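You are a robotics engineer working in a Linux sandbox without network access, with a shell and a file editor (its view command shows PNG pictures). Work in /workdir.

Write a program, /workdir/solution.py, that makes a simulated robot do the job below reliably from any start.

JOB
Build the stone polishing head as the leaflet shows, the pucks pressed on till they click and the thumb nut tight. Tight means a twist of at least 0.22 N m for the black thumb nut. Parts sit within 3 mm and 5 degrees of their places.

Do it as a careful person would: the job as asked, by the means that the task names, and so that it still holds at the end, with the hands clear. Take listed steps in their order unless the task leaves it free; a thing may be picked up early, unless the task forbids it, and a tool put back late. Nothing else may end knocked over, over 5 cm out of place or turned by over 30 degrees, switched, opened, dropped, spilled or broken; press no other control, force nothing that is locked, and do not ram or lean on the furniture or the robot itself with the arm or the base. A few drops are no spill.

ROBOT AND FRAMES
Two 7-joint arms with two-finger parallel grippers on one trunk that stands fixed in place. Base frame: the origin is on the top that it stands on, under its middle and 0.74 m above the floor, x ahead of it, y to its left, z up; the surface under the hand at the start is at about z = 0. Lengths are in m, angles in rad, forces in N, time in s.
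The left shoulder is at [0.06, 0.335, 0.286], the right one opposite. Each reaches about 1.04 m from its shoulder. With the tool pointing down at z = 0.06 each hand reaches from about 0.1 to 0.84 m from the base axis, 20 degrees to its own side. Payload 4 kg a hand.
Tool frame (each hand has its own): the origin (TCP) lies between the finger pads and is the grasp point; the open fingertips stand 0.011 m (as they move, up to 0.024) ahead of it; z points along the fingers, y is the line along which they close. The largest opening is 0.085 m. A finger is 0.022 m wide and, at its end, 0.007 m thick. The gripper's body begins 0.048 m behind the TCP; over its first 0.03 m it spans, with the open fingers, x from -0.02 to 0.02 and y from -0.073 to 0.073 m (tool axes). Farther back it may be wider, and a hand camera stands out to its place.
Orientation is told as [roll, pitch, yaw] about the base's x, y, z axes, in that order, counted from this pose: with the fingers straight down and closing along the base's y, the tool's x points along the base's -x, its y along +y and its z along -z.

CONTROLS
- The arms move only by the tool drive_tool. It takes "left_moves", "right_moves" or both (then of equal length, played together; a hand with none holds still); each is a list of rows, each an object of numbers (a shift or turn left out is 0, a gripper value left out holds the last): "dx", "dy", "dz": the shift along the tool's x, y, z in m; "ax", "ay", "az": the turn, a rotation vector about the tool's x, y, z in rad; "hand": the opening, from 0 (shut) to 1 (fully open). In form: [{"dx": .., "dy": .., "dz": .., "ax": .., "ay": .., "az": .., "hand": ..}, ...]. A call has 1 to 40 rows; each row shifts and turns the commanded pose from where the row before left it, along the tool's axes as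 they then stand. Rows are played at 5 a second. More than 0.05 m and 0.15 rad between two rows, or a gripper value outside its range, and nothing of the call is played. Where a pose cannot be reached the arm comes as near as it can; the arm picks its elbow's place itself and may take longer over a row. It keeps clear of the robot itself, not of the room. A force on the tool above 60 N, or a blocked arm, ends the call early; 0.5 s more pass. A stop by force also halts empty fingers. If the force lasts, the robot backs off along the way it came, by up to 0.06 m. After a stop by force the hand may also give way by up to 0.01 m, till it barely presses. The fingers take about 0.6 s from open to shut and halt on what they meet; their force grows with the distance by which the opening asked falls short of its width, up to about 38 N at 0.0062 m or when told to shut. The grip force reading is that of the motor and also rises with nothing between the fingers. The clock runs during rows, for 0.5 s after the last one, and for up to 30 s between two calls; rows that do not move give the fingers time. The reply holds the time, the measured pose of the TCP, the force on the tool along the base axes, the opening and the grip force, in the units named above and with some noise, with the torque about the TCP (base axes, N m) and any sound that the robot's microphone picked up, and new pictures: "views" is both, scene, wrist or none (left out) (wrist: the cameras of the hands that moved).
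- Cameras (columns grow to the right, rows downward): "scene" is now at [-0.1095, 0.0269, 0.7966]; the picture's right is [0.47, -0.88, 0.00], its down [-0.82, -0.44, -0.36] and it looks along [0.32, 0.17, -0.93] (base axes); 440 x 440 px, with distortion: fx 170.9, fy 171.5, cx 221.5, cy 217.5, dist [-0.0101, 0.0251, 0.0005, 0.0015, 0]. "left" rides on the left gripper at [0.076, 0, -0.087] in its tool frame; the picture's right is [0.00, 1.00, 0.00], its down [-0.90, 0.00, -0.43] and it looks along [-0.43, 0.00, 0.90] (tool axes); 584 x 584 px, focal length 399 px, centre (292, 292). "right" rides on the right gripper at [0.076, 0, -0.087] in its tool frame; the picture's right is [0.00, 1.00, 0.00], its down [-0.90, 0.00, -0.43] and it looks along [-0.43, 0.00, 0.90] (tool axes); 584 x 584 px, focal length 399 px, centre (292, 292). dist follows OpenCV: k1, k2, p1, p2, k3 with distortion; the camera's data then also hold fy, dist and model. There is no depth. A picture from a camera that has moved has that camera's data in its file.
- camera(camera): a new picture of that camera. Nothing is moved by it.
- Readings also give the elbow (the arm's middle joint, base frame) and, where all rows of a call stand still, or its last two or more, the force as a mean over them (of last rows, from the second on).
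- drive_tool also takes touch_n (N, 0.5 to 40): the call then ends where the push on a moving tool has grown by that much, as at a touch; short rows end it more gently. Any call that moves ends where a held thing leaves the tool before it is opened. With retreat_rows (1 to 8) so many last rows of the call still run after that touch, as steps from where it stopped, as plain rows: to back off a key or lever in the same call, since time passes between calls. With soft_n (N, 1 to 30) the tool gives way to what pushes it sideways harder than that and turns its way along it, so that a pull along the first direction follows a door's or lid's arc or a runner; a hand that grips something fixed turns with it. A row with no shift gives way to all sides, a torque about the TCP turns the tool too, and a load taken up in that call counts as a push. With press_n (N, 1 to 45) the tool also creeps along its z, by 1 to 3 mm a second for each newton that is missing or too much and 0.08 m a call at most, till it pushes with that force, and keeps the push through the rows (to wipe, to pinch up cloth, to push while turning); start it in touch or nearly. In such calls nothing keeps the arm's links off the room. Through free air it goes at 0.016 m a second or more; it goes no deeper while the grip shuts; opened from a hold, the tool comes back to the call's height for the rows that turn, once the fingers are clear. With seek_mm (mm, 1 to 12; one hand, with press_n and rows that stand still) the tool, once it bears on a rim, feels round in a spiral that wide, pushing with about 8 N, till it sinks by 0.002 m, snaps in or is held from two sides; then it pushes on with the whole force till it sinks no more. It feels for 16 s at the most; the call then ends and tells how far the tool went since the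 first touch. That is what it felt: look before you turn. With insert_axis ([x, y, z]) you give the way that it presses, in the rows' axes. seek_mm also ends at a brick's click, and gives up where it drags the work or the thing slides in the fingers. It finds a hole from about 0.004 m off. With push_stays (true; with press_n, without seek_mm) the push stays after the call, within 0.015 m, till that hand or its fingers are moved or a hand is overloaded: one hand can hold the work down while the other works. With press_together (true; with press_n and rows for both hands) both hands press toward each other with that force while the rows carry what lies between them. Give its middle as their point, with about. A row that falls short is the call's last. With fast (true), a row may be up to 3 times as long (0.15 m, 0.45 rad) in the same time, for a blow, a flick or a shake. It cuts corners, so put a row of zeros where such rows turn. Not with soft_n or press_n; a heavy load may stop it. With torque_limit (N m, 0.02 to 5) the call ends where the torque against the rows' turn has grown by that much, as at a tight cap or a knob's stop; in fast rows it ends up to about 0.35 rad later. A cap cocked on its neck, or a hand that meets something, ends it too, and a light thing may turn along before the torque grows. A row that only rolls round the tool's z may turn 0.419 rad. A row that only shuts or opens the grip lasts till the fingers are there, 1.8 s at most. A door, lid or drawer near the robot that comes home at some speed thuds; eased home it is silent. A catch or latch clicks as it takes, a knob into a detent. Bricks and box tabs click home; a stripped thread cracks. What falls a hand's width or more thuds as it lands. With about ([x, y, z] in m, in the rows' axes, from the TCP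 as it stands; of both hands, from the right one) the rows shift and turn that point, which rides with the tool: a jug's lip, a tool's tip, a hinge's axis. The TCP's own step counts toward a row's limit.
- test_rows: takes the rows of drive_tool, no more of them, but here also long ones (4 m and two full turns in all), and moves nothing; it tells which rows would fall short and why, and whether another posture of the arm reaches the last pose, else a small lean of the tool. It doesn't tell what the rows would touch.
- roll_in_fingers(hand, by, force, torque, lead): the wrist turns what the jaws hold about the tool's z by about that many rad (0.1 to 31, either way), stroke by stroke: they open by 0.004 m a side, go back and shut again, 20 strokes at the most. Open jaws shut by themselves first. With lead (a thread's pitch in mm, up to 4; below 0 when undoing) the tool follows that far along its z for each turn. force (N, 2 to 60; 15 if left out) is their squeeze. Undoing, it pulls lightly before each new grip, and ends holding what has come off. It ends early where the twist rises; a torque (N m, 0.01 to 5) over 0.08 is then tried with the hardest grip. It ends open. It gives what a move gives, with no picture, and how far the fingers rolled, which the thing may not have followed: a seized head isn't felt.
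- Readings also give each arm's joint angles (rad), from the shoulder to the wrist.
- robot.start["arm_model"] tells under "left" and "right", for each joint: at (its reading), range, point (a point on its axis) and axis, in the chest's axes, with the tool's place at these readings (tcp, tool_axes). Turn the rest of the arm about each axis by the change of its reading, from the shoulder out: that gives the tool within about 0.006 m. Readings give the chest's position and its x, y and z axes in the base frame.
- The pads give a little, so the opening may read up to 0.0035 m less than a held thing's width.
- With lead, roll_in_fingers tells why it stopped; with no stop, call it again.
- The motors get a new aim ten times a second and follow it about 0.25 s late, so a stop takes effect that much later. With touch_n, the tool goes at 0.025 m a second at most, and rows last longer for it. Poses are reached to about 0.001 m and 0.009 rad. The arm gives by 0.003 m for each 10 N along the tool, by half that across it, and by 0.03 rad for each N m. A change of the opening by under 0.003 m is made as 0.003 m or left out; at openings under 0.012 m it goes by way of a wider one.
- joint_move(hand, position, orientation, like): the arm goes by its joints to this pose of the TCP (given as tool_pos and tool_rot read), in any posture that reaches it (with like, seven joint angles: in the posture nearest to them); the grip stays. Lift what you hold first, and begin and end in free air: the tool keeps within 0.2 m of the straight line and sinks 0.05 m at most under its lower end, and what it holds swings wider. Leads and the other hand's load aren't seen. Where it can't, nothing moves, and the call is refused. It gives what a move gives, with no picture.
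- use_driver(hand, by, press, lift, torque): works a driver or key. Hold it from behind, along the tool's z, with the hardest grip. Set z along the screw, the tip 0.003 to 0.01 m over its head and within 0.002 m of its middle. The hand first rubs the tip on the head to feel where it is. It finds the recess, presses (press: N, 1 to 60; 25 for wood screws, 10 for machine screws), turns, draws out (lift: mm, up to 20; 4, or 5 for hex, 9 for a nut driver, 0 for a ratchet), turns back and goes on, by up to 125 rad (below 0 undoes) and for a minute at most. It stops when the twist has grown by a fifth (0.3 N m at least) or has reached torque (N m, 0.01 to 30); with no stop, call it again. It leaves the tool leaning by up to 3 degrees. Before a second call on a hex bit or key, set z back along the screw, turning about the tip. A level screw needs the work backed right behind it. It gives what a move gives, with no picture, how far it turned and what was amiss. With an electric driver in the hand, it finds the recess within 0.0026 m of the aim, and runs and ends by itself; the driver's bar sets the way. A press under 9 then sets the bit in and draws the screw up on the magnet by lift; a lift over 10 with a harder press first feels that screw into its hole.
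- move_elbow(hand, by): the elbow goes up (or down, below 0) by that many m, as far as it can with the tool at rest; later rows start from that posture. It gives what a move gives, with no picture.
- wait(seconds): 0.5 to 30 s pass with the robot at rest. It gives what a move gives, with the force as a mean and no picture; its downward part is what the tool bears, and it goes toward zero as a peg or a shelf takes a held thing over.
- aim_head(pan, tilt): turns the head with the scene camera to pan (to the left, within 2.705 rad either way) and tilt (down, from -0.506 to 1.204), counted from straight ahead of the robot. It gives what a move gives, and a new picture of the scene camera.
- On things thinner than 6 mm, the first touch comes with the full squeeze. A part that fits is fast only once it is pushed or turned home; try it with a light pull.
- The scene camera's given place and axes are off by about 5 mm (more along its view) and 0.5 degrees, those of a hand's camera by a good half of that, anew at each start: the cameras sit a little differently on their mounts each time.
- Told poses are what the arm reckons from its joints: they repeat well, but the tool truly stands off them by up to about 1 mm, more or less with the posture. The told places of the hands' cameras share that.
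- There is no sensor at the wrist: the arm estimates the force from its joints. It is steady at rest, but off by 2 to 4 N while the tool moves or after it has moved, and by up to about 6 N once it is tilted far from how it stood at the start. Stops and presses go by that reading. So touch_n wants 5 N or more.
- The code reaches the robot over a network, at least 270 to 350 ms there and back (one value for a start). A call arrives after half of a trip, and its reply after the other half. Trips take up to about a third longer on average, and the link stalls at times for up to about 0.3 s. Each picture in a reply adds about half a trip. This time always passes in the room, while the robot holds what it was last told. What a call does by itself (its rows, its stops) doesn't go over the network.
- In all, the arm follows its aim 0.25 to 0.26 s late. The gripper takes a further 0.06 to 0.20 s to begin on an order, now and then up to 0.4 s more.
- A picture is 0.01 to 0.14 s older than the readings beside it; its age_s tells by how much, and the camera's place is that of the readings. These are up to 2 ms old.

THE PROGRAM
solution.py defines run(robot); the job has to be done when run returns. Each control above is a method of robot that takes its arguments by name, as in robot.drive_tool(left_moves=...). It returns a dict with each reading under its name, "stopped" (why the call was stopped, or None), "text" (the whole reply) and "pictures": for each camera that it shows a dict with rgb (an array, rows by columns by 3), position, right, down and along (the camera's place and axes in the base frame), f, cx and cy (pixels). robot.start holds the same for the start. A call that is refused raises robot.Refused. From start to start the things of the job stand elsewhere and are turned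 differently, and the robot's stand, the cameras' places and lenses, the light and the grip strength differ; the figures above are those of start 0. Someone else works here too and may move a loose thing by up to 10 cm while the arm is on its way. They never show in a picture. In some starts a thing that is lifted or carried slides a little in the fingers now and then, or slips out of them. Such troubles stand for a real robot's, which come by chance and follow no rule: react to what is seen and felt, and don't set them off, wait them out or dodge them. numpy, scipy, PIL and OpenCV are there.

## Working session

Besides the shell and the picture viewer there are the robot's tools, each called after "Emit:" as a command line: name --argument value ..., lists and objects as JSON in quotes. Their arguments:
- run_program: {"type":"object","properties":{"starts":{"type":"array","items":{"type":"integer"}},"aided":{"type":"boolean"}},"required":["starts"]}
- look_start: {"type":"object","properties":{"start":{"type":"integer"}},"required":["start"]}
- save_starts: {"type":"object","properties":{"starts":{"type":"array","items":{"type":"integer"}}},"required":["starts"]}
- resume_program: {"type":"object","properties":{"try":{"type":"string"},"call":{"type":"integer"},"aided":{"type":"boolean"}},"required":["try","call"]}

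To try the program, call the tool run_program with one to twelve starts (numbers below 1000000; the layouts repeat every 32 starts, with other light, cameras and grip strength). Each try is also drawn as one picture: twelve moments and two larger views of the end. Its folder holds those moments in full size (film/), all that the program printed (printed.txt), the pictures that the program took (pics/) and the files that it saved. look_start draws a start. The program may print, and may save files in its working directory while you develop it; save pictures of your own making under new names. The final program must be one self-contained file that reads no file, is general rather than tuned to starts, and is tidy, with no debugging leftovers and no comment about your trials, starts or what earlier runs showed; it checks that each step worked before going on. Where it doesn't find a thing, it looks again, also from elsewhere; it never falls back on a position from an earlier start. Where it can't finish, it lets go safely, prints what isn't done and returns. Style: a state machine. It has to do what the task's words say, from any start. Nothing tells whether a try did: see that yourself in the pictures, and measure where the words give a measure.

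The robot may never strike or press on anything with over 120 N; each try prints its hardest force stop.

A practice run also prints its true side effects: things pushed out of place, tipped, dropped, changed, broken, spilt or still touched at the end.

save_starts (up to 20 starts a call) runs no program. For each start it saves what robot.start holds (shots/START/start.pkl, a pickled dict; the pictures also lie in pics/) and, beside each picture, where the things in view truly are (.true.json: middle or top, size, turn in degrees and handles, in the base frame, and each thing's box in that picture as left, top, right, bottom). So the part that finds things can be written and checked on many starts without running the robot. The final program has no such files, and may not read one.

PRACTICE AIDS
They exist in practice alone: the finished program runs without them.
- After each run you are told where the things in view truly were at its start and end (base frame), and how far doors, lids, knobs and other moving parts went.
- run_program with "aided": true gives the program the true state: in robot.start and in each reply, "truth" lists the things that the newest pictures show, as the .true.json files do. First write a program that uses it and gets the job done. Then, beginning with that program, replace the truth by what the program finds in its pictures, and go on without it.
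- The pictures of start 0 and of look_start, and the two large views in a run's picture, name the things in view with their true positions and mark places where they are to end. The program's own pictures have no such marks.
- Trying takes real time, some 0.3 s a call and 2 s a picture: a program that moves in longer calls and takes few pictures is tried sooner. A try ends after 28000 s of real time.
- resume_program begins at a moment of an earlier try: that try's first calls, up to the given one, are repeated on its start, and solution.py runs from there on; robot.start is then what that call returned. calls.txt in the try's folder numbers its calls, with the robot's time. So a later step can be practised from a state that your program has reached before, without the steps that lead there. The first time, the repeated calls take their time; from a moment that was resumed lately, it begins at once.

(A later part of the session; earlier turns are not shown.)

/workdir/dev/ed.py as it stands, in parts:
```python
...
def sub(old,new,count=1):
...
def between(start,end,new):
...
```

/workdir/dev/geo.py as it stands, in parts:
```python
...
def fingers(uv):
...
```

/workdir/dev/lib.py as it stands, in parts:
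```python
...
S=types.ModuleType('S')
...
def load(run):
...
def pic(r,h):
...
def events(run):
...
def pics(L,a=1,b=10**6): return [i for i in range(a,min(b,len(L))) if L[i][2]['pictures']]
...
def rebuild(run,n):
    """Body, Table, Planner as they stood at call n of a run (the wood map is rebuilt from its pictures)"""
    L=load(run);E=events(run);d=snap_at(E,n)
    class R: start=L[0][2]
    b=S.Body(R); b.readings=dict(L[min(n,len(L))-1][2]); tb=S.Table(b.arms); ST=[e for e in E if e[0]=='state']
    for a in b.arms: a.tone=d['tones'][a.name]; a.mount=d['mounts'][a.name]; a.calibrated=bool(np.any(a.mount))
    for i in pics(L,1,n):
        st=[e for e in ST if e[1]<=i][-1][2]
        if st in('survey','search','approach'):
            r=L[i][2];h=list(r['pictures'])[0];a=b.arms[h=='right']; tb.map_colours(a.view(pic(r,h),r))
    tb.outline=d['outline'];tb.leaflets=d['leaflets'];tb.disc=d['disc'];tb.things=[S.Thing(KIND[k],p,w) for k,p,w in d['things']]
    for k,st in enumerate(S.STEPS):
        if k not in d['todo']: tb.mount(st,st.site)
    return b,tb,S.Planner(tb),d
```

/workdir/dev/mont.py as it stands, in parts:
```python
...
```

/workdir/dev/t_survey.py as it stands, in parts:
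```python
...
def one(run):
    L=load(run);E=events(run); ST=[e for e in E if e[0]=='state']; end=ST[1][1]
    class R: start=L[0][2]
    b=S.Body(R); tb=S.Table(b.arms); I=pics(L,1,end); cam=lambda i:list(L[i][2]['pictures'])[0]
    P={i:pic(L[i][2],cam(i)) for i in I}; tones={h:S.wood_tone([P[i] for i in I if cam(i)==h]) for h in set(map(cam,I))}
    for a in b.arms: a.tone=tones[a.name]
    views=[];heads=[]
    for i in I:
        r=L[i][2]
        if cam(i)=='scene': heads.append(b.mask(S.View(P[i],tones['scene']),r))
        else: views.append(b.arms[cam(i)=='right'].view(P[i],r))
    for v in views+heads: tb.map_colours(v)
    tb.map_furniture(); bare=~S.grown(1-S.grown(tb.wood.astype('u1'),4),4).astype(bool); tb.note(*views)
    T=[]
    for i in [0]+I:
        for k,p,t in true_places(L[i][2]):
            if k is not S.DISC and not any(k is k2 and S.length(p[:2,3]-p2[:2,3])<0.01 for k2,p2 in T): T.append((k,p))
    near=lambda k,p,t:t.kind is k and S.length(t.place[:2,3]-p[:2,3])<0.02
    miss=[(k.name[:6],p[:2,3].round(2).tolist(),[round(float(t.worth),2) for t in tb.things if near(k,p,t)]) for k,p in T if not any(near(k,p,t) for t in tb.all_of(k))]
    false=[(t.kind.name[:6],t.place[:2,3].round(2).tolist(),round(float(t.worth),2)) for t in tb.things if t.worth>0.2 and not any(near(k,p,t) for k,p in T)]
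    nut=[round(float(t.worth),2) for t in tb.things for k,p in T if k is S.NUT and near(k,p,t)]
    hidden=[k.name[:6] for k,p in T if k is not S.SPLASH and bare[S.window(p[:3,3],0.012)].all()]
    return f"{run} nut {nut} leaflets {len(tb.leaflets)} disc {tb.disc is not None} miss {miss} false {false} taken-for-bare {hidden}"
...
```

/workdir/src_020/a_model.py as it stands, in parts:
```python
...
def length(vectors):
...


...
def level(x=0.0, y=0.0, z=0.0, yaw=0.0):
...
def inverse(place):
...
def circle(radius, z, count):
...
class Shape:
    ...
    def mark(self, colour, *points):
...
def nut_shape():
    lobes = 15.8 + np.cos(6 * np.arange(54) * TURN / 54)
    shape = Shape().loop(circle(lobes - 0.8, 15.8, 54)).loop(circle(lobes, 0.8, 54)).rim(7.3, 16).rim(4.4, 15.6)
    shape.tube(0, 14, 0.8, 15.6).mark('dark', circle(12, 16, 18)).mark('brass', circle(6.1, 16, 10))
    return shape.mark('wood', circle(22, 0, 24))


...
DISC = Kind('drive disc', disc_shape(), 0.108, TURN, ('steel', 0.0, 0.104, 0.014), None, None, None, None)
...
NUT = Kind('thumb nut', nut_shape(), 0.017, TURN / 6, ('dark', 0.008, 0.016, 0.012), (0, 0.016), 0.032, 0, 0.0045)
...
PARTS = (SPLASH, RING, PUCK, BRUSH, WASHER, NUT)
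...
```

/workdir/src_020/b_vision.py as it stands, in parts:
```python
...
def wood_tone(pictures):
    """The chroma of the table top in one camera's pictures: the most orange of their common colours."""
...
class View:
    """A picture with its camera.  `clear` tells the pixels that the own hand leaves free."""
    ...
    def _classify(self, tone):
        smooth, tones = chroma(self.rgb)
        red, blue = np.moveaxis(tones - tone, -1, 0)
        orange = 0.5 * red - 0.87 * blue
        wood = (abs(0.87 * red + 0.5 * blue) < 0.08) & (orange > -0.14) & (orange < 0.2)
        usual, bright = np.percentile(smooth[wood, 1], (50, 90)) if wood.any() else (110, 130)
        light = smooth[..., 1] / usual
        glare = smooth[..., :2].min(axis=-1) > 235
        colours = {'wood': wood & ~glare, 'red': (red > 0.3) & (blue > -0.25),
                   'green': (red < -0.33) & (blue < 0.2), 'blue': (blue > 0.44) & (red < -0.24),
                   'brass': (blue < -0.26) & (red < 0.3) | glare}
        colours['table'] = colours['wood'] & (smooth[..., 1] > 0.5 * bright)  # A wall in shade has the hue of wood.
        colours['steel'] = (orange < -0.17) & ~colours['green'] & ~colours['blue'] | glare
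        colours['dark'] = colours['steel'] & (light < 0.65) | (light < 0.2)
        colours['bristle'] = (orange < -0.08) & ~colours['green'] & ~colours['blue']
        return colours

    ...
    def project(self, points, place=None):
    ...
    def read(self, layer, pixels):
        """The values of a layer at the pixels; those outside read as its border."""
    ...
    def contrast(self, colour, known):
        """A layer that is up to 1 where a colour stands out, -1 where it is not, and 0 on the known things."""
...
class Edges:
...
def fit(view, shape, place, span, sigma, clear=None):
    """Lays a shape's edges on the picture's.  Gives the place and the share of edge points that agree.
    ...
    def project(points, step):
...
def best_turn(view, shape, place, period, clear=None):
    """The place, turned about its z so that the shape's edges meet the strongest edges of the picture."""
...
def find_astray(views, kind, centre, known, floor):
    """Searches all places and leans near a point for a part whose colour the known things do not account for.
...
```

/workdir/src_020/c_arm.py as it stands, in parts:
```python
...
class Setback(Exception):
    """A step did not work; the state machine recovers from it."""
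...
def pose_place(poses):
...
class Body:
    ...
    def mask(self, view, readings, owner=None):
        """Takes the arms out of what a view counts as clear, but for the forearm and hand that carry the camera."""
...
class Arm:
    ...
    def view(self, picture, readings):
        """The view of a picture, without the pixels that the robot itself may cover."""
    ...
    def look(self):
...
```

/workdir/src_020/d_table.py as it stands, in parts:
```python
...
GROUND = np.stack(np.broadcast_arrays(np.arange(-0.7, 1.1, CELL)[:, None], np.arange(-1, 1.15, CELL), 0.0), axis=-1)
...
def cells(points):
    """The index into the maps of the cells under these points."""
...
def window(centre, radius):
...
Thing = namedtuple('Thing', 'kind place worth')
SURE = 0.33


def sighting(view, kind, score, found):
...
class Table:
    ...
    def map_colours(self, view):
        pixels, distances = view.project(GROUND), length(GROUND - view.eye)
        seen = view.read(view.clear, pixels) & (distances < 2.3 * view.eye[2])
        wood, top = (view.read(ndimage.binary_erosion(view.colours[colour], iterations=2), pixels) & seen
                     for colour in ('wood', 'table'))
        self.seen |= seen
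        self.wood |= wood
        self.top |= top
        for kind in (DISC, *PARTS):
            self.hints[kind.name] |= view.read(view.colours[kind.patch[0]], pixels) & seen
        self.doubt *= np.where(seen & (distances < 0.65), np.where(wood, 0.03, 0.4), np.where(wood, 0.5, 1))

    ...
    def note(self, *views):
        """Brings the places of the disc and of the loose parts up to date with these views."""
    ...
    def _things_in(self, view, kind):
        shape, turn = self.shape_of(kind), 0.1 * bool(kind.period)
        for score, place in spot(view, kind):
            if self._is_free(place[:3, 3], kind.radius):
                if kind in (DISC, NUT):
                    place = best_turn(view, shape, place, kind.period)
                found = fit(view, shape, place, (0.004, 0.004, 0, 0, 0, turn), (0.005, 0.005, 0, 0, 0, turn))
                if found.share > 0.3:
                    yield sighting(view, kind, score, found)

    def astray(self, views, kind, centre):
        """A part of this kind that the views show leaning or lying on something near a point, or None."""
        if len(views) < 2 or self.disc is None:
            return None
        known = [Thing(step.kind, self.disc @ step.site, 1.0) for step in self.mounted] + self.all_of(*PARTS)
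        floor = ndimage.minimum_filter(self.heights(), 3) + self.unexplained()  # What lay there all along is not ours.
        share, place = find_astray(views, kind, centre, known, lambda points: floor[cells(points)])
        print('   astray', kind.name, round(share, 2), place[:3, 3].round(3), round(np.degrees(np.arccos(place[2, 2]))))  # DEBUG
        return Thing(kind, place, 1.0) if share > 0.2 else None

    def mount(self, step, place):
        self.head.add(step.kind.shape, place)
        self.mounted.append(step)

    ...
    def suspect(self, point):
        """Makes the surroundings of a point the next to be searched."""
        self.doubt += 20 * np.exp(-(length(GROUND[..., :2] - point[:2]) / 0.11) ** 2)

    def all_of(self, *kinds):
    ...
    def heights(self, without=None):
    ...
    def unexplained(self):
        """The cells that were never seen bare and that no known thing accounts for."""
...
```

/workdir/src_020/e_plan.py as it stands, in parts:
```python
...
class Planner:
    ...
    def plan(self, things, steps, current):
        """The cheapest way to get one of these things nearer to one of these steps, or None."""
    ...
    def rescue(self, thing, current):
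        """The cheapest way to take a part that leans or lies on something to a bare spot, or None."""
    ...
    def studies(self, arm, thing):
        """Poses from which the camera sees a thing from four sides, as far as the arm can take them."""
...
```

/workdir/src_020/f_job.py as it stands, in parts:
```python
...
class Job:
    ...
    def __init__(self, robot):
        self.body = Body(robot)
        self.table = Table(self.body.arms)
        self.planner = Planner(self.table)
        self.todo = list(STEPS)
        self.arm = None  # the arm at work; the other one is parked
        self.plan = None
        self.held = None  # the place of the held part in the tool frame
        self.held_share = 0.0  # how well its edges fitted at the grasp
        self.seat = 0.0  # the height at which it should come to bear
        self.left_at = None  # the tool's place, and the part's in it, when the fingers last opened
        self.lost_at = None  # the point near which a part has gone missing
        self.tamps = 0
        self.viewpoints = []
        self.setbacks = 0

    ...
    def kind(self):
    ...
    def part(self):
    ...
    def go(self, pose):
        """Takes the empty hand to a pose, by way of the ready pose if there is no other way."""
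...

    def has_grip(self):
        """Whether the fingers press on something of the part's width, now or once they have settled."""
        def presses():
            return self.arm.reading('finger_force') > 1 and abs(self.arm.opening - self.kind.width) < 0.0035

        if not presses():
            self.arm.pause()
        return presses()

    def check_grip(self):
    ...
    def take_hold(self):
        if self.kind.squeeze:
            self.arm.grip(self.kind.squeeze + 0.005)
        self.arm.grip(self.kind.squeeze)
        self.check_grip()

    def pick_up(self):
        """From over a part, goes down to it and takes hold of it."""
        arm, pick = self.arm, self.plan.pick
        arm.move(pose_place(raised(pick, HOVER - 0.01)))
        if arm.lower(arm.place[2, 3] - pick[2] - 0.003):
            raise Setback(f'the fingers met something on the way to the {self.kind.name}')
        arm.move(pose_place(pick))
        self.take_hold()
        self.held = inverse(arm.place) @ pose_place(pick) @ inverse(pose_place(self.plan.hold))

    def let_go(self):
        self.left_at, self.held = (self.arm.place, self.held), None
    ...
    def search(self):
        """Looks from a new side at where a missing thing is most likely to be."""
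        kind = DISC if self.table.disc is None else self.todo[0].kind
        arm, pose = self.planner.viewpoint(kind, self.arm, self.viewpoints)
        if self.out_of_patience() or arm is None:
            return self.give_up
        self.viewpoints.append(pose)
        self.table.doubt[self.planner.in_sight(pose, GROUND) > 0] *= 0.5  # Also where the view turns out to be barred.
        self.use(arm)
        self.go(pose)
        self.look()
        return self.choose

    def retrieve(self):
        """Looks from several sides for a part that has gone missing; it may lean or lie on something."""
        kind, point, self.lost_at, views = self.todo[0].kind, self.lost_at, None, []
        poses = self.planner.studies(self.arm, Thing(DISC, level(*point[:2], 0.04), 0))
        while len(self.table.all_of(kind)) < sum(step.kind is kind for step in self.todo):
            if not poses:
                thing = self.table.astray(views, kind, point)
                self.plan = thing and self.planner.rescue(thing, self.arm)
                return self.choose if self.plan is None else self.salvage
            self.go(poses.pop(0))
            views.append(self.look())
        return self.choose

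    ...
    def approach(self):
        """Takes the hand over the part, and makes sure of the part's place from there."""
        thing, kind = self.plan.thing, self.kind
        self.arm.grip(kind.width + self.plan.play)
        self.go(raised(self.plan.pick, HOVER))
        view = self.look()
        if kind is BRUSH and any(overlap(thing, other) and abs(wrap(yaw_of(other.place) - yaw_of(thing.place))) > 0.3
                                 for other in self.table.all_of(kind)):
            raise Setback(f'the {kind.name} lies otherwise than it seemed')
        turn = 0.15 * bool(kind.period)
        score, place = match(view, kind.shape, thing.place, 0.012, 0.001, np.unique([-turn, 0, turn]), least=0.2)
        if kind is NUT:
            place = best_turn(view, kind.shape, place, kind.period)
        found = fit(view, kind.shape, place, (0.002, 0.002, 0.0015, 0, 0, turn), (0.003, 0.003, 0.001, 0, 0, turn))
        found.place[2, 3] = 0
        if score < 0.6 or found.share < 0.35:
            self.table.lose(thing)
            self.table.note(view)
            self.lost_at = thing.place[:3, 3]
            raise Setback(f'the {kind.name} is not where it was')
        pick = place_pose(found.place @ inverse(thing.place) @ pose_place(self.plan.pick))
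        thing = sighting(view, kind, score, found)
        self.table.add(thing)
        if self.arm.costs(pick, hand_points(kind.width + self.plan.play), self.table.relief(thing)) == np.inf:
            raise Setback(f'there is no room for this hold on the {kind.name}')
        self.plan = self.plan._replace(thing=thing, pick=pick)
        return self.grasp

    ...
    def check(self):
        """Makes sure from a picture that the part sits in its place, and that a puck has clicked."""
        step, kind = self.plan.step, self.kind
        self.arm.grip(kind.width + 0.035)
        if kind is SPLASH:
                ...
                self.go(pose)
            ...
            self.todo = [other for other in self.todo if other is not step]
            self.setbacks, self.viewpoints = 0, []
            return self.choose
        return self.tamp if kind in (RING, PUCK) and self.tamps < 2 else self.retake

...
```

View /workdir/dev/m.png

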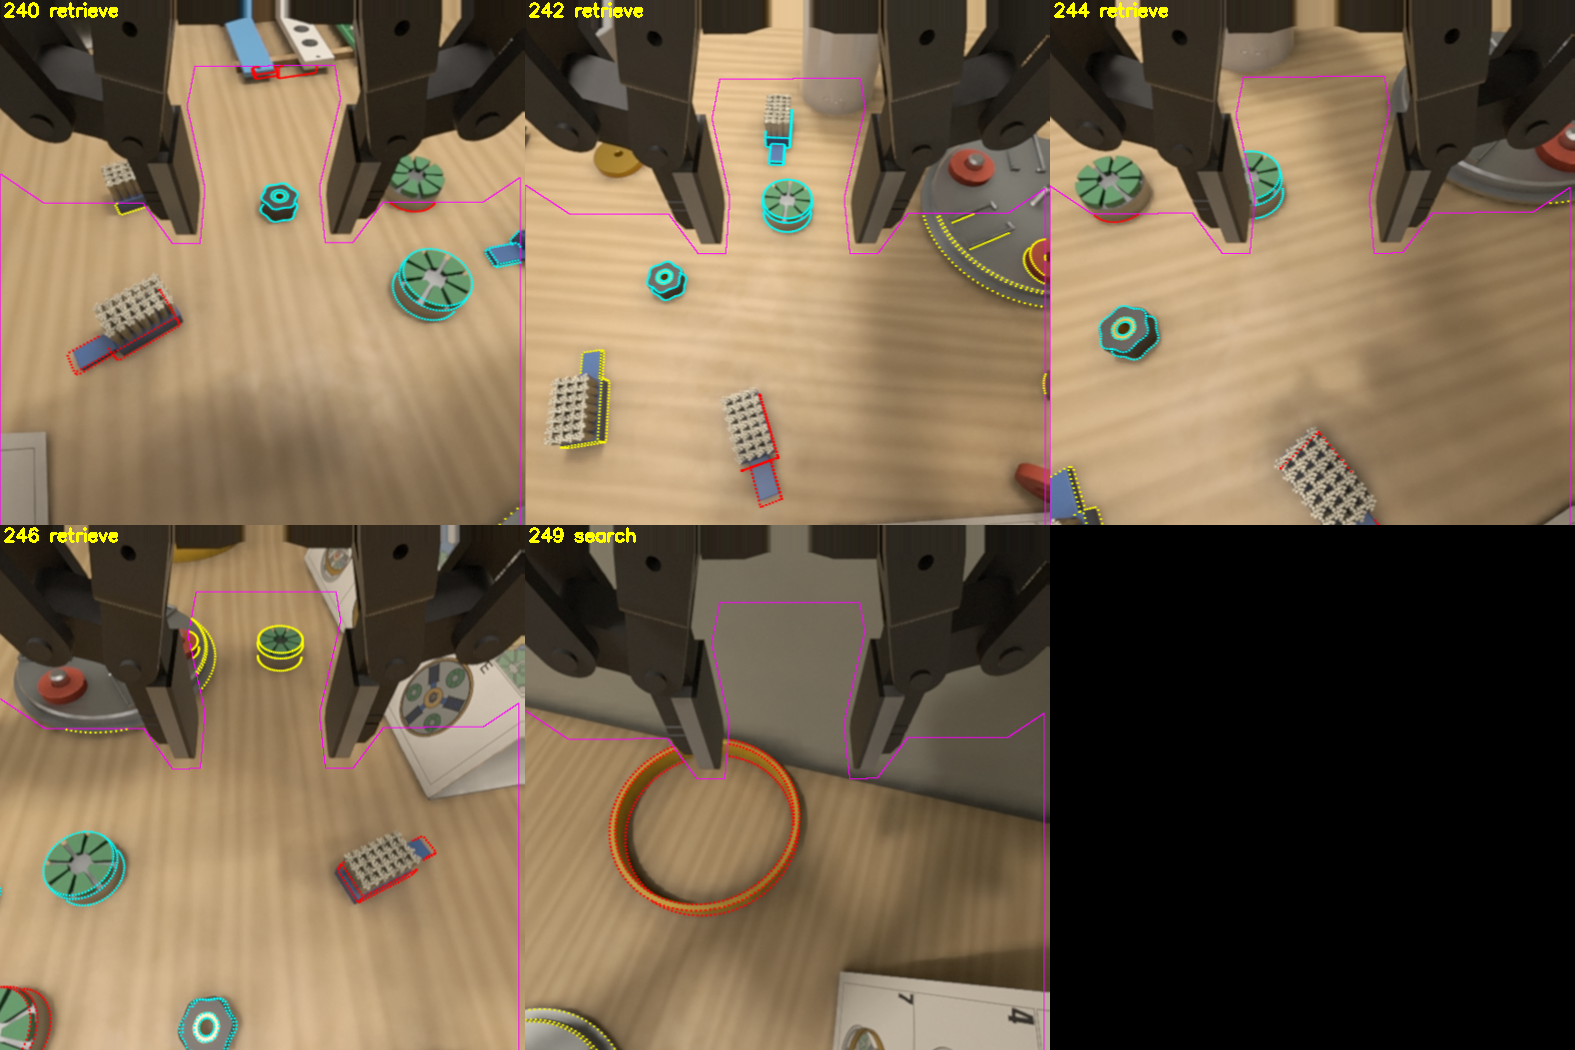

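```bash
cd /workdir/dev; cat ed.py; python3 - <<'EOF'
from ed import *
sub('b_vision.py',"""        colours['table'] = colours['wood'] & (smooth[..., 1] > 0.5 * bright)  # A wall in shade has the hue of wood.
""","""        # Small dark things and a wall in shade take on the hue of wood.
        colours['bare'] = colours['wood'] & (light > 0.75 * cv2.morphologyEx(light, cv2.MORPH_CLOSE, np.ones((11, 11))))
        colours['table'] = colours['wood'] & (smooth[..., 1] > 0.5 * bright)
""")
sub('b_vision.py',"""        colours['dark'] = colours['steel'] & (light < 0.65) | (light < 0.2)
""","""        colours['dark'] = colours['steel'] & (light < 0.85) | (light < 0.2)
        colours['shiny'] = colours['brass'] | (light > 1)
""")
sub('a_model.py',".mark('brass', circle(6.1, 16, 10))",".mark('shiny', circle(6.1, 16, 10))")
sub('d_table.py',"for colour in ('wood', 'table'))","for colour in ('bare', 'table'))")
EOF
sed -i 's/S.grown(1-S.grown(tb.wood.astype(.u1.),4),4).astype(bool)/S.grown(1-S.grown(tb.wood.astype("u1"),4),4).astype(bool)/; s/if k is not S.SPLASH and bare/if k is S.NUT and bare/' t_survey.py; time python3 t_survey.py 17 18 20
```

```text
import glob
def sub(old,new,count=1):
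    hits=[f for f in glob.glob('/workdir/src/*.py') if old in open(f).read()]
    assert len(hits)==1,(hits,old[:80]); t=open(hits[0]).read(); assert count!=1 or t.count(old)==1,('many',old[:80])
    open(hits[0],'w').write(t.replace(old,new))
def between(start,end,new):
    hits=[f for f in glob.glob('/workdir/src/*.py') if start in open(f).read()]
    assert len(hits)==1,(hits,start); t=open(hits[0]).read(); a=t.index(start); b=t.index(end,a+len(start)) if end else len(t)
    open(hits[0],'w').write(t[:a]+new+t[b:])
17:15 nut [1.25] leaflets 1 disc True miss [] false [] taken-for-bare []
17:20 nut [0.71] leaflets 1 disc True miss [('splash', [0.28, 0.53], [])] false [] taken-for-bare []
17:29 nut [1.32] leaflets 1 disc True miss [] false [] taken-for-bare []
17:8 nut [1.07] leaflets 1 disc True miss [] false [] taken-for-bare []
18:33 nut [1.34] leaflets 1 disc True miss [('splash', [0.31, 0.84], [])] false [] taken-for-bare ['thumb ']
18:36 nut [1.58] leaflets 1 disc True miss [] false [] taken-for-bare ['thumb ']
18:37 nut [0.94] leaflets 1 disc True miss [('splash', [0.8, 0.07], [])] false [] taken-for-bare []
18:38 nut [0.48] leaflets 2 disc True miss [] false [] taken-for-bare []
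18:43 nut [0.85] leaflets 2 disc True miss [('cushio', [-0.06, 0.38], []), ('splash', [0.19, 0.88], [])] false [] taken-for-bare ['thumb ']
18:53 nut [1.51] leaflets 1 disc True miss [('splash', [0.18, 0.75], []), ('puck', [-0.04, 0.32], [])] false [] taken-for-bare []
18:58 nut [1.33] leaflets 1 disc True miss [('splash', [0.74, -0.01], [0.09])] false [] taken-for-bare []
18:60 nut [1.07] leaflets 1 disc True miss [('splash', [0.26, 0.9], [])] false [] taken-for-bare ['thumb ']
20:39 nut [0.79] leaflets 2 disc True miss [('splash', [0.29, 0.83], [])] false [] taken-for-bare ['thumb ']
20:41 nut [0.89] leaflets 2 disc True miss [] false [] taken-for-bare ['thumb ']
20:45 nut [1.25] leaflets 2 disc True miss [('splash', [0.3, 0.96], [])] false [('brush ', [0.37, -0.1], 0.2)] taken-for-bare ['thumb ']
20:51 nut [] leaflets 2 disc True miss [('splash', [0.31, 0.85], []), ('thumb ', [0.34, 0.17], [])] false [('brush ', [0.33, -0.16], 0.24)] taken-for-bare ['thumb ']
20:55 nut [1.64] leaflets 2 disc True miss [] false [] taken-for-bare ['thumb ']
20:65 nut [1.37] leaflets 2 disc True miss [('splash', [0.31, 0.84], [])] false [] taken-for-bare ['thumb ']
20:69 nut [1.04] leaflets 1 disc True miss [('splash', [0.8, 0.07], [])] false [] taken-for-bare ['thumb ']
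20:75 nut [1.01] leaflets 2 disc True miss [('cushio', [-0.06, 0.38], []), ('splash', [0.19, 0.88], [])] false [] taken-for-bare ['thumb ']
20:90 nut [1.21] leaflets 1 disc True miss [('splash', [0.74, -0.01], [])] false [] taken-for-bare ['thumb ']
20:92 nut [1.42] leaflets 2 disc True miss [('splash', [0.26, 0.9], [])] false [] taken-for-bare ['thumb ']Traceback (most recent call last):
  File "<stdin>", line 2, in <module>
  File "/workdir/dev/ed.py", line 4, in sub
    assert len(hits)==1,(hits,old[:80]); t=open(hits[0]).read(); assert count!=1 or t.count(old)==1,('many',old[:80])
           ^^^^^^^^^^^^
AssertionError: ([], 'b_vision.py')

real	7m7.348s
user	13m37.311s
sys	0m3.237s
```

```bash
cd /workdir/dev; python3 - <<'EOF'
from ed import *
sub("""        colours['table'] = colours['wood'] & (smooth[..., 1] > 0.5 * bright)  # A wall in shade has the hue of wood.
""","""        # Small dark things and a wall in shade take on the hue of wood.
        colours['bare'] = colours['wood'] & (light > 0.75 * cv2.morphologyEx(light, cv2.MORPH_CLOSE, np.ones((11, 11))))
        colours['table'] = colours['wood'] & (smooth[..., 1] > 0.5 * bright)
""")
sub("""        colours['dark'] = colours['steel'] & (light < 0.65) | (light < 0.2)
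""","""        colours['dark'] = colours['steel'] & (light < 0.85) | (light < 0.2)
        colours['shiny'] = colours['brass'] | (light > 1)
""")
sub(".mark('brass', circle(6.1, 16, 10))",".mark('shiny', circle(6.1, 16, 10))")
sub("for colour in ('wood', 'table'))","for colour in ('bare', 'table'))")

# approach: coarse fit first, stricter share
sub("""        if kind is NUT:
            place = best_turn(view, kind.shape, place, kind.period)
        found = fit(view, kind.shape, place, (0.002, 0.002, 0.0015, 0, 0, turn), (0.003, 0.003, 0.001, 0, 0, turn))
        found.place[2, 3] = 0
        if score < 0.6 or found.share < 0.35:""","""        place = fit(view, kind.shape, place, (0.008, 0.008, 0, 0, 0, 0), (0.005, 0.005, 0, 0, 0, turn)).place
        if kind is NUT:
            place = best_turn(view, kind.shape, place, kind.period)
        found = fit(view, kind.shape, place, (0.002, 0.002, 0.0015, 0, 0, turn), (0.003, 0.003, 0.001, 0, 0, turn))
        found.place[2, 3] = 0
        if score < 0.6 or found.share < LEVEL_SHARE:""")
sub("""SURE = 0.33
""","""SURE = 0.33
LEVEL_SHARE = 0.46  # Seen from near by, fewer edge points fit only if a part leans.
""")
sub("""                if found.share > 0.3:
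                    yield""","""                near = kind.radius < 0.05 and length(view.eye - place[:3, 3]) < 0.33
                if found.share > (LEVEL_SHARE if near else 0.3):
                    yield""")
EOF
time python3 t_survey.py 18 20
```

```text
18:33 nut [1.34] leaflets 1 disc True miss [('splash', [0.31, 0.84], [])] false [] taken-for-bare []
18:36 nut [1.58] leaflets 1 disc True miss [] false [] taken-for-bare []
18:37 nut [1.13] leaflets 1 disc True miss [('splash', [0.8, 0.07], [])] false [] taken-for-bare []
18:38 nut [0.48] leaflets 2 disc True miss [] false [] taken-for-bare []
18:43 nut [1.61] leaflets 2 disc True miss [('cushio', [-0.06, 0.38], []), ('splash', [0.19, 0.88], [])] false [] taken-for-bare []
18:53 nut [1.39] leaflets 1 disc True miss [('splash', [0.18, 0.75], []), ('puck', [-0.04, 0.32], [])] false [] taken-for-bare []
18:58 nut [1.47] leaflets 1 disc True miss [('splash', [0.74, -0.01], [0.09])] false [] taken-for-bare []
18:60 nut [1.34] leaflets 1 disc True miss [('splash', [0.26, 0.9], [])] false [] taken-for-bare []
20:39 nut [0.87] leaflets 2 disc True miss [('splash', [0.29, 0.83], [])] false [] taken-for-bare []
20:41 nut [1.09] leaflets 2 disc True miss [] false [] taken-for-bare []
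20:45 nut [1.25] leaflets 2 disc True miss [('splash', [0.3, 0.96], [])] false [('brush ', [0.37, -0.1], 0.2)] taken-for-bare []
20:51 nut [1.09] leaflets 2 disc True miss [('splash', [0.31, 0.85], [])] false [('brush ', [0.33, -0.16], 0.24)] taken-for-bare []
20:55 nut [1.64] leaflets 2 disc True miss [] false [] taken-for-bare []
20:65 nut [1.37] leaflets 2 disc True miss [('splash', [0.31, 0.84], [])] false [] taken-for-bare []
20:69 nut [1.3] leaflets 1 disc True miss [('splash', [0.8, 0.07], [])] false [] taken-for-bare []
20:75 nut [1.46] leaflets 2 disc True miss [('cushio', [-0.06, 0.38], []), ('splash', [0.19, 0.88], [])] false [] taken-for-bare []
20:90 nut [1.34] leaflets 1 disc True miss [('splash', [0.74, -0.01], [])] false [] taken-for-bare ['thumb ']
20:92 nut [1.42] leaflets 2 disc True miss [('splash', [0.26, 0.9], [])] false [] taken-for-bare ['thumb ']
real	5m58.716s
user	11m16.932s
sys	0m2.742s
```

```bash
cd /workdir/dev; python3 - <<'EOF'
from ed import *
between("    def astray(self, views, kind, centre):","    def mount(self, step, place):",'''    def known(self):
        mounted = [Thing(step.kind, self.disc @ step.site, 1.0) for step in self.mounted]
        return [Thing(DISC, self.disc, 1.0)] + mounted + self.all_of(*PARTS)

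    def stray_colour(self, view, kind):
        """The point where a view shows a kind's colour on table that was once bare and on no known thing, or None."""
        shown = view.read(view.contrast(kind.patch[0], self.known()), view.project(GROUND)).clip(0)
        patch = cv2.blur(shown * self.wood, (6, 6))
        return GROUND.reshape(-1, 3)[patch.argmax()] if patch.max() > 0.5 else None

    def astray(self, views, kind, centre):
        """A part of this kind that the views show leaning or lying on something near a point, or None."""
        if len(views) < 2 or self.disc is None:
            return None
        floor = ndimage.minimum_filter(self.heights(), 3) + self.unexplained()  # What lay there all along is not ours.
        share, place = find_astray(views, kind, centre, self.known(), lambda points: floor[cells(points)])
        return Thing(kind, place, 1.0) if share > 0.2 else None

''')
sub("""        self.lost_at = None  # the point near which a part has gone missing
""","""        self.lost_at = None  # the point near which a part has gone missing
        self.strayed = False  # It was not found near there, so it may have rolled away.
""")
sub("""        self.go(pose)
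        self.look()
        return self.choose
""","""        self.go(pose)
        view = self.look()
        if self.strayed and kind is not DISC:
            self.lost_at = self.table.stray_colour(view, kind)
        return self.choose
""")
sub("""                self.plan = thing and self.planner.rescue(thing, self.arm)
                return self.choose if self.plan is None else self.salvage
""","""                self.plan = thing and self.planner.rescue(thing, self.arm)
                self.strayed = self.plan is None
                return self.choose if self.strayed else self.salvage
""")
sub("""            self.setbacks, self.viewpoints = 0, []
""","""            self.setbacks, self.viewpoints, self.strayed = 0, [], False
""")
sub("""        self.held = inverse(arm.place) @ pose_place(pick) @ inverse(pose_place(self.plan.hold))
""","""        self.held = inverse(arm.place) @ pose_place(pick) @ inverse(pose_place(self.plan.hold))
        self.held_share = 0.0
""")
sub("""        self.check_grip()
        if self.kind in PARTS and self.part[2, 3] < 0.012:
""","""        self.check_grip()
        if self.held_share and self.part[2, 3] > 0.008:
            self.held_share = 0.0  # If the same happens elsewhere, it is the part that has slid in the fingers.
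            self.table.wood[window(self.part[:3, 3], 0.06)] = False
            raise Setback(f'something lies under the {self.kind.name}')
        if self.kind in PARTS and self.part[2, 3] < 0.012:
""")
sub("# how well its edges fitted at the grasp","# how well its edges fitted at the grasp; 0 if it was not measured")
EOF
cat harness.py | head -70; cat clumsy.py; cat build.py
```

```text
import pickle as _pickle, time as _time, traceback as _tb
_plain_run=run
_EV=[]
class _Spy:
    def __init__(s,robot):
        s._r=robot; s.start=robot.start; s.Refused=robot.Refused; s._log=[]; s._keep('start',{},robot.start)
    def _keep(s,name,kw,r):
        c={k:v for k,v in r.items() if k!='pictures'}
        c['pictures']={n:{k:v for k,v in p.items() if k!='rgb'} for n,p in (r.get('pictures') or {}).items()}
        s._log.append((name,kw,c))
    def __getattr__(s,name):
        f=getattr(s._r,name)
        def g(**kw):
            r=f(**kw); s._keep(name,kw,r); return r
        return g
def _snap(job):
    t=job.table; p=job.plan
    return dict(arm=job.arm and job.arm.name, held=job.held, disc=t.disc, things=[(x.kind.name,x.place,x.worth) for x in t.things],
        leaflets=t.leaflets, outline=t.outline, mounts={a.name:a.mount for a in t.arms}, tones={a.name:a.tone for a in t.arms},
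        todo=[[i for i,y in enumerate(STEPS) if y is x][0] for x in job.todo],
        plan=p and dict(cost=p.cost,arm=p.arm.name,kind=p.thing.kind.name,place=p.thing.place,hold=p.hold,pick=p.pick,put=p.put,
                        step=None if p.step is None else [i for i,y in enumerate(STEPS) if y is p.step][0]))
def _trace(name):
    f=getattr(Job,name)
    def g(self):
        _EV.append(('state',len(SPY._log),name,_snap(self)))
        try: return f(self)
        except Setback as e:
            _EV.append(('setback',len(SPY._log),name,str(e))); raise
    g.__name__=name; setattr(Job,name,g)
_src=[n for n in Job.__dict__]
for _n in _src[_src.index('survey'):]:
    if callable(Job.__dict__[_n]) and not _n.startswith('_'): _trace(_n)
_fit=fit
def fit(view,shape,place,span,sigma,clear=None):
    r=_fit(view,shape,place,span,sigma,clear)
    import sys as _s
    _EV.append(('fit',len(SPY._log),_s._getframe(1).f_code.co_name,(r.share,difference(place,r.place)))); return r
def run(robot):
    global SPY
    SPY=spy=_Spy(robot); t=_time.process_time()
    try: _plain_run(spy)
    except Exception: print(_tb.format_exc()[-1200:])
    finally:
        _pickle.dump(spy._log,open('log.pkl','wb')); _pickle.dump(_EV,open('ev.pkl','wb'))
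        print('calls',len(spy._log),'pics',sum(len(c['pictures']) for _,_,c in spy._log),'cpu %.0f'%(_time.process_time()-t))
_done=set(); _carry=Job.carry; _RNG=[]
CHANCE={'cushion ring':.4,'puck':.5,'brush block':.6,'washer':1,'thumb nut':1,'splash ring':1}
def carry(self):
    if not _RNG: _RNG.append(np.random.default_rng(int(abs(SPY.start['left_tool_pos'][0]+SPY.start['right_tool_pos'][1])*1e4)))
    key=id(self.plan.step); fresh=key not in _done; _done.add(key)
    if self.plan.step is None or not fresh or _RNG[0].random()>CHANCE[self.kind.name]: return _carry(self)
    self.arm.rise(0.02)
    poses=np.vstack(self.planner.carriage(self.plan,self.arm.pose,self.held))
    rows=self.arm.rows([pose_place(p) for p in poses]); at=self.arm.place; d=[]
    for r in rows:
        at=at@offset([r[k] for k in('dx','dy','dz','ax','ay','az')]); d.append(length((at@self.held)[:2,3]-self.table.disc[:2,3]))
    k=int(_RNG[0].choice(np.flatnonzero(np.array(d)<0.115+self.kind.radius)))
    rows=rows[:k+2]; rows[k]['hand']=(self.kind.width+0.012)/FULL_OPENING
    self.arm.play(rows[-39:]+[{}]); self.arm.grip(0)
    _EV.append(('setback',len(SPY._log),'carry','DROP'))
    raise Setback('DROP %s %.3f'%(self.kind.name,d[k]))
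Job.carry=carry
_give=Job.give_up
def give_up(self):
    k=self.todo[0].kind; print('GIVE UP',k.name)
    if self.held is not None or k in (RING,SPLASH): return _give(self)
    self.todo=self.todo[1:]; self.setbacks=0; self.viewpoints=[]; self.lost_at=None
    return self.choose
Job.give_up=give_up
MOST_SETBACKS=5
import sys,glob
txt=''.join(open(f).read() for f in sorted(glob.glob('/workdir/src/*.py')))
for extra in sys.argv[1:]: txt+='\n\n'+open(f'/workdir/dev/{extra}.py').read()
open('/workdir/solution.py','w').write(txt); compile(txt,'solution.py','exec'); print(txt.count('\n'),'lines')
```

```bash
cd /workdir/dev; python3 - <<'EOF'
t=open('lib.py').read()
t=t.replace("r=L[i][2];h=list(r['pictures'])[0];a=b.arms[h=='right']; tb.map_colours(a.view(pic(r,h),r))","r=L[i][2];h=list(r['pictures'])[0];a=b.arms[h=='right']; p=pic(r,h); tb.map_colours(b.mask(S.View(p,S.wood_tone([p])),r) if h=='scene' else a.view(p,r))")
open('lib.py','w').write(t)
EOF
cat > t_stray.py <<'EOF'
from lib import *
run='20:51'; L=load(run);E=events(run)
b,tb,pl,d=rebuild(run,121); I=pics(L,121,131); views=[b.arms[1].view(pic(L[i][2],'right'),L[i][2]) for i in I]
for v in views: tb.map_colours(v); tb.note(v)
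print([(t.kind.name,t.place[:2,3].round(3),round(t.worth,2)) for t in tb.all_of(S.RING,S.NUT)])
th=tb.astray(views,S.RING,np.array([0.35,0.151,0.014])); print(th and (th.place[:3,3],np.degrees(np.arccos(th.place[2,2]))))
if th:
    p=pl.rescue(th,b.arms[1]); print(p and (p.cost,p.arm.name,p.pick,p.put))
b,tb,pl,d=rebuild(run,247)
for i in pics(L,239,285):
    h=list(L[i][2]['pictures'])[0]; v=b.arms[h=='right'].view(pic(L[i][2],h),L[i][2])
    print(i,h,[(k.name[:4],None if (q:=tb.stray_colour(v,k)) is None else q[:2].round(2).tolist()) for k in (S.RING,S.PUCK,S.BRUSH,S.WASHER,S.NUT)], v.read(v.clear,v.project(np.array([.5,.469,.02]))))
EOF
python3 t_stray.py
```

```text
[]
(array([0.3492, 0.1417, 0.0113]), np.float64(70.78706706225333))
(np.float64(2.52175182454232), 'right', array([0.3506, 0.1649, 0.0269, 1.7621, 0.5516]), array([ 0.5462,  0.0316,  0.0269, -1.0472, -0.66  ]))
240 left [('cush', None), ('puck', None), ('brus', None), ('wash', None), ('thum', None)] False
242 left [('cush', [0.49, 0.47]), ('puck', None), ('brus', None), ('wash', None), ('thum', [0.5, 0.47])] False
244 left [('cush', None), ('puck', None), ('brus', None), ('wash', None), ('thum', None)] False
246 left [('cush', None), ('puck', None), ('brus', None), ('wash', None), ('thum', None)] False
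249 left [('cush', None), ('puck', None), ('brus', None), ('wash', [0.2, 0.91]), ('thum', None)] False
256 right [('cush', None), ('puck', None), ('brus', None), ('wash', [0.3, -0.38]), ('thum', [0.28, -0.28])] False
259 right [('cush', None), ('puck', None), ('brus', [0.3, -0.22]), ('wash', [0.22, -0.22]), ('thum', [0.26, -0.34])] False
265 right [('cush', None), ('puck', [0.17, -0.54]), ('brus', None), ('wash', None), ('thum', [0.21, -0.25])] False
272 right [('cush', None), ('puck', None), ('brus', None), ('wash', [0.27, -0.44]), ('thum', None)] False
274 right [('cush', None), ('puck', None), ('brus', None), ('wash', [0.27, -0.43]), ('thum', None)] False
278 right [('cush', None), ('puck', None), ('brus', None), ('wash', [0.29, -0.27]), ('thum', None)] False
282 right [('cush', None), ('puck', None), ('brus', None), ('wash', [0.27, -0.36]), ('thum', None)] False
```

```bash
cd /workdir/dev; python3 - <<'EOF'
from ed import *
sub("""        self.strayed = False  # It was not found near there, so it may have rolled away.
""","""        self.studied = []  # the points round which it has been looked for
""")
sub("""        if self.strayed and kind is not DISC:
            self.lost_at = self.table.stray_colour(view, kind)
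""","""        if self.studied and kind is not DISC:
            self.follow_clue(kind, [view])
""")
sub("""        poses = self.planner.studies(self.arm, Thing(DISC, level(*point[:2], 0.04), 0))
""","""        poses = self.planner.studies(self.arm, Thing(DISC, level(*point[:2], 0.04), 0))
        self.studied.append(point[:2])
""")
sub("""                self.strayed = self.plan is None
                return self.choose if self.strayed else self.salvage
""","""                if self.plan is not None:
                    return self.salvage
                self.follow_clue(kind, views)
                break
""")
sub("self.setbacks, self.viewpoints, self.strayed = 0, [], False","self.setbacks, self.viewpoints, self.studied = 0, [], []")
sub("""    def has_grip(self):
""","""    def follow_clue(self, kind, views):
        \"\"\"Looks in these views for the colour of a lost part at a new spot to which it may have rolled.\"\"\"
        for view in views if self.table.disc is not None else ():
            point = self.table.stray_colour(view, kind)
            if point is not None:
                distances = length(np.array(self.studied) - point[:2])
                if distances[0] < 0.4 and distances.min() > 0.06:
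                    self.lost_at = point

    def has_grip(self):
""")
sub("""        self.doubt += 20 * np.exp(-(length(GROUND[..., :2] - point[:2]) / 0.11) ** 2)
""","""        distances = length(GROUND[..., :2] - point[:2])
        self.doubt += 20 * np.exp(-(distances / 0.11) ** 2) + np.exp(-(distances / 0.3) ** 2)
""")
EOF
python3 build.py harness; cd ..
```

```text
1972 lines
```

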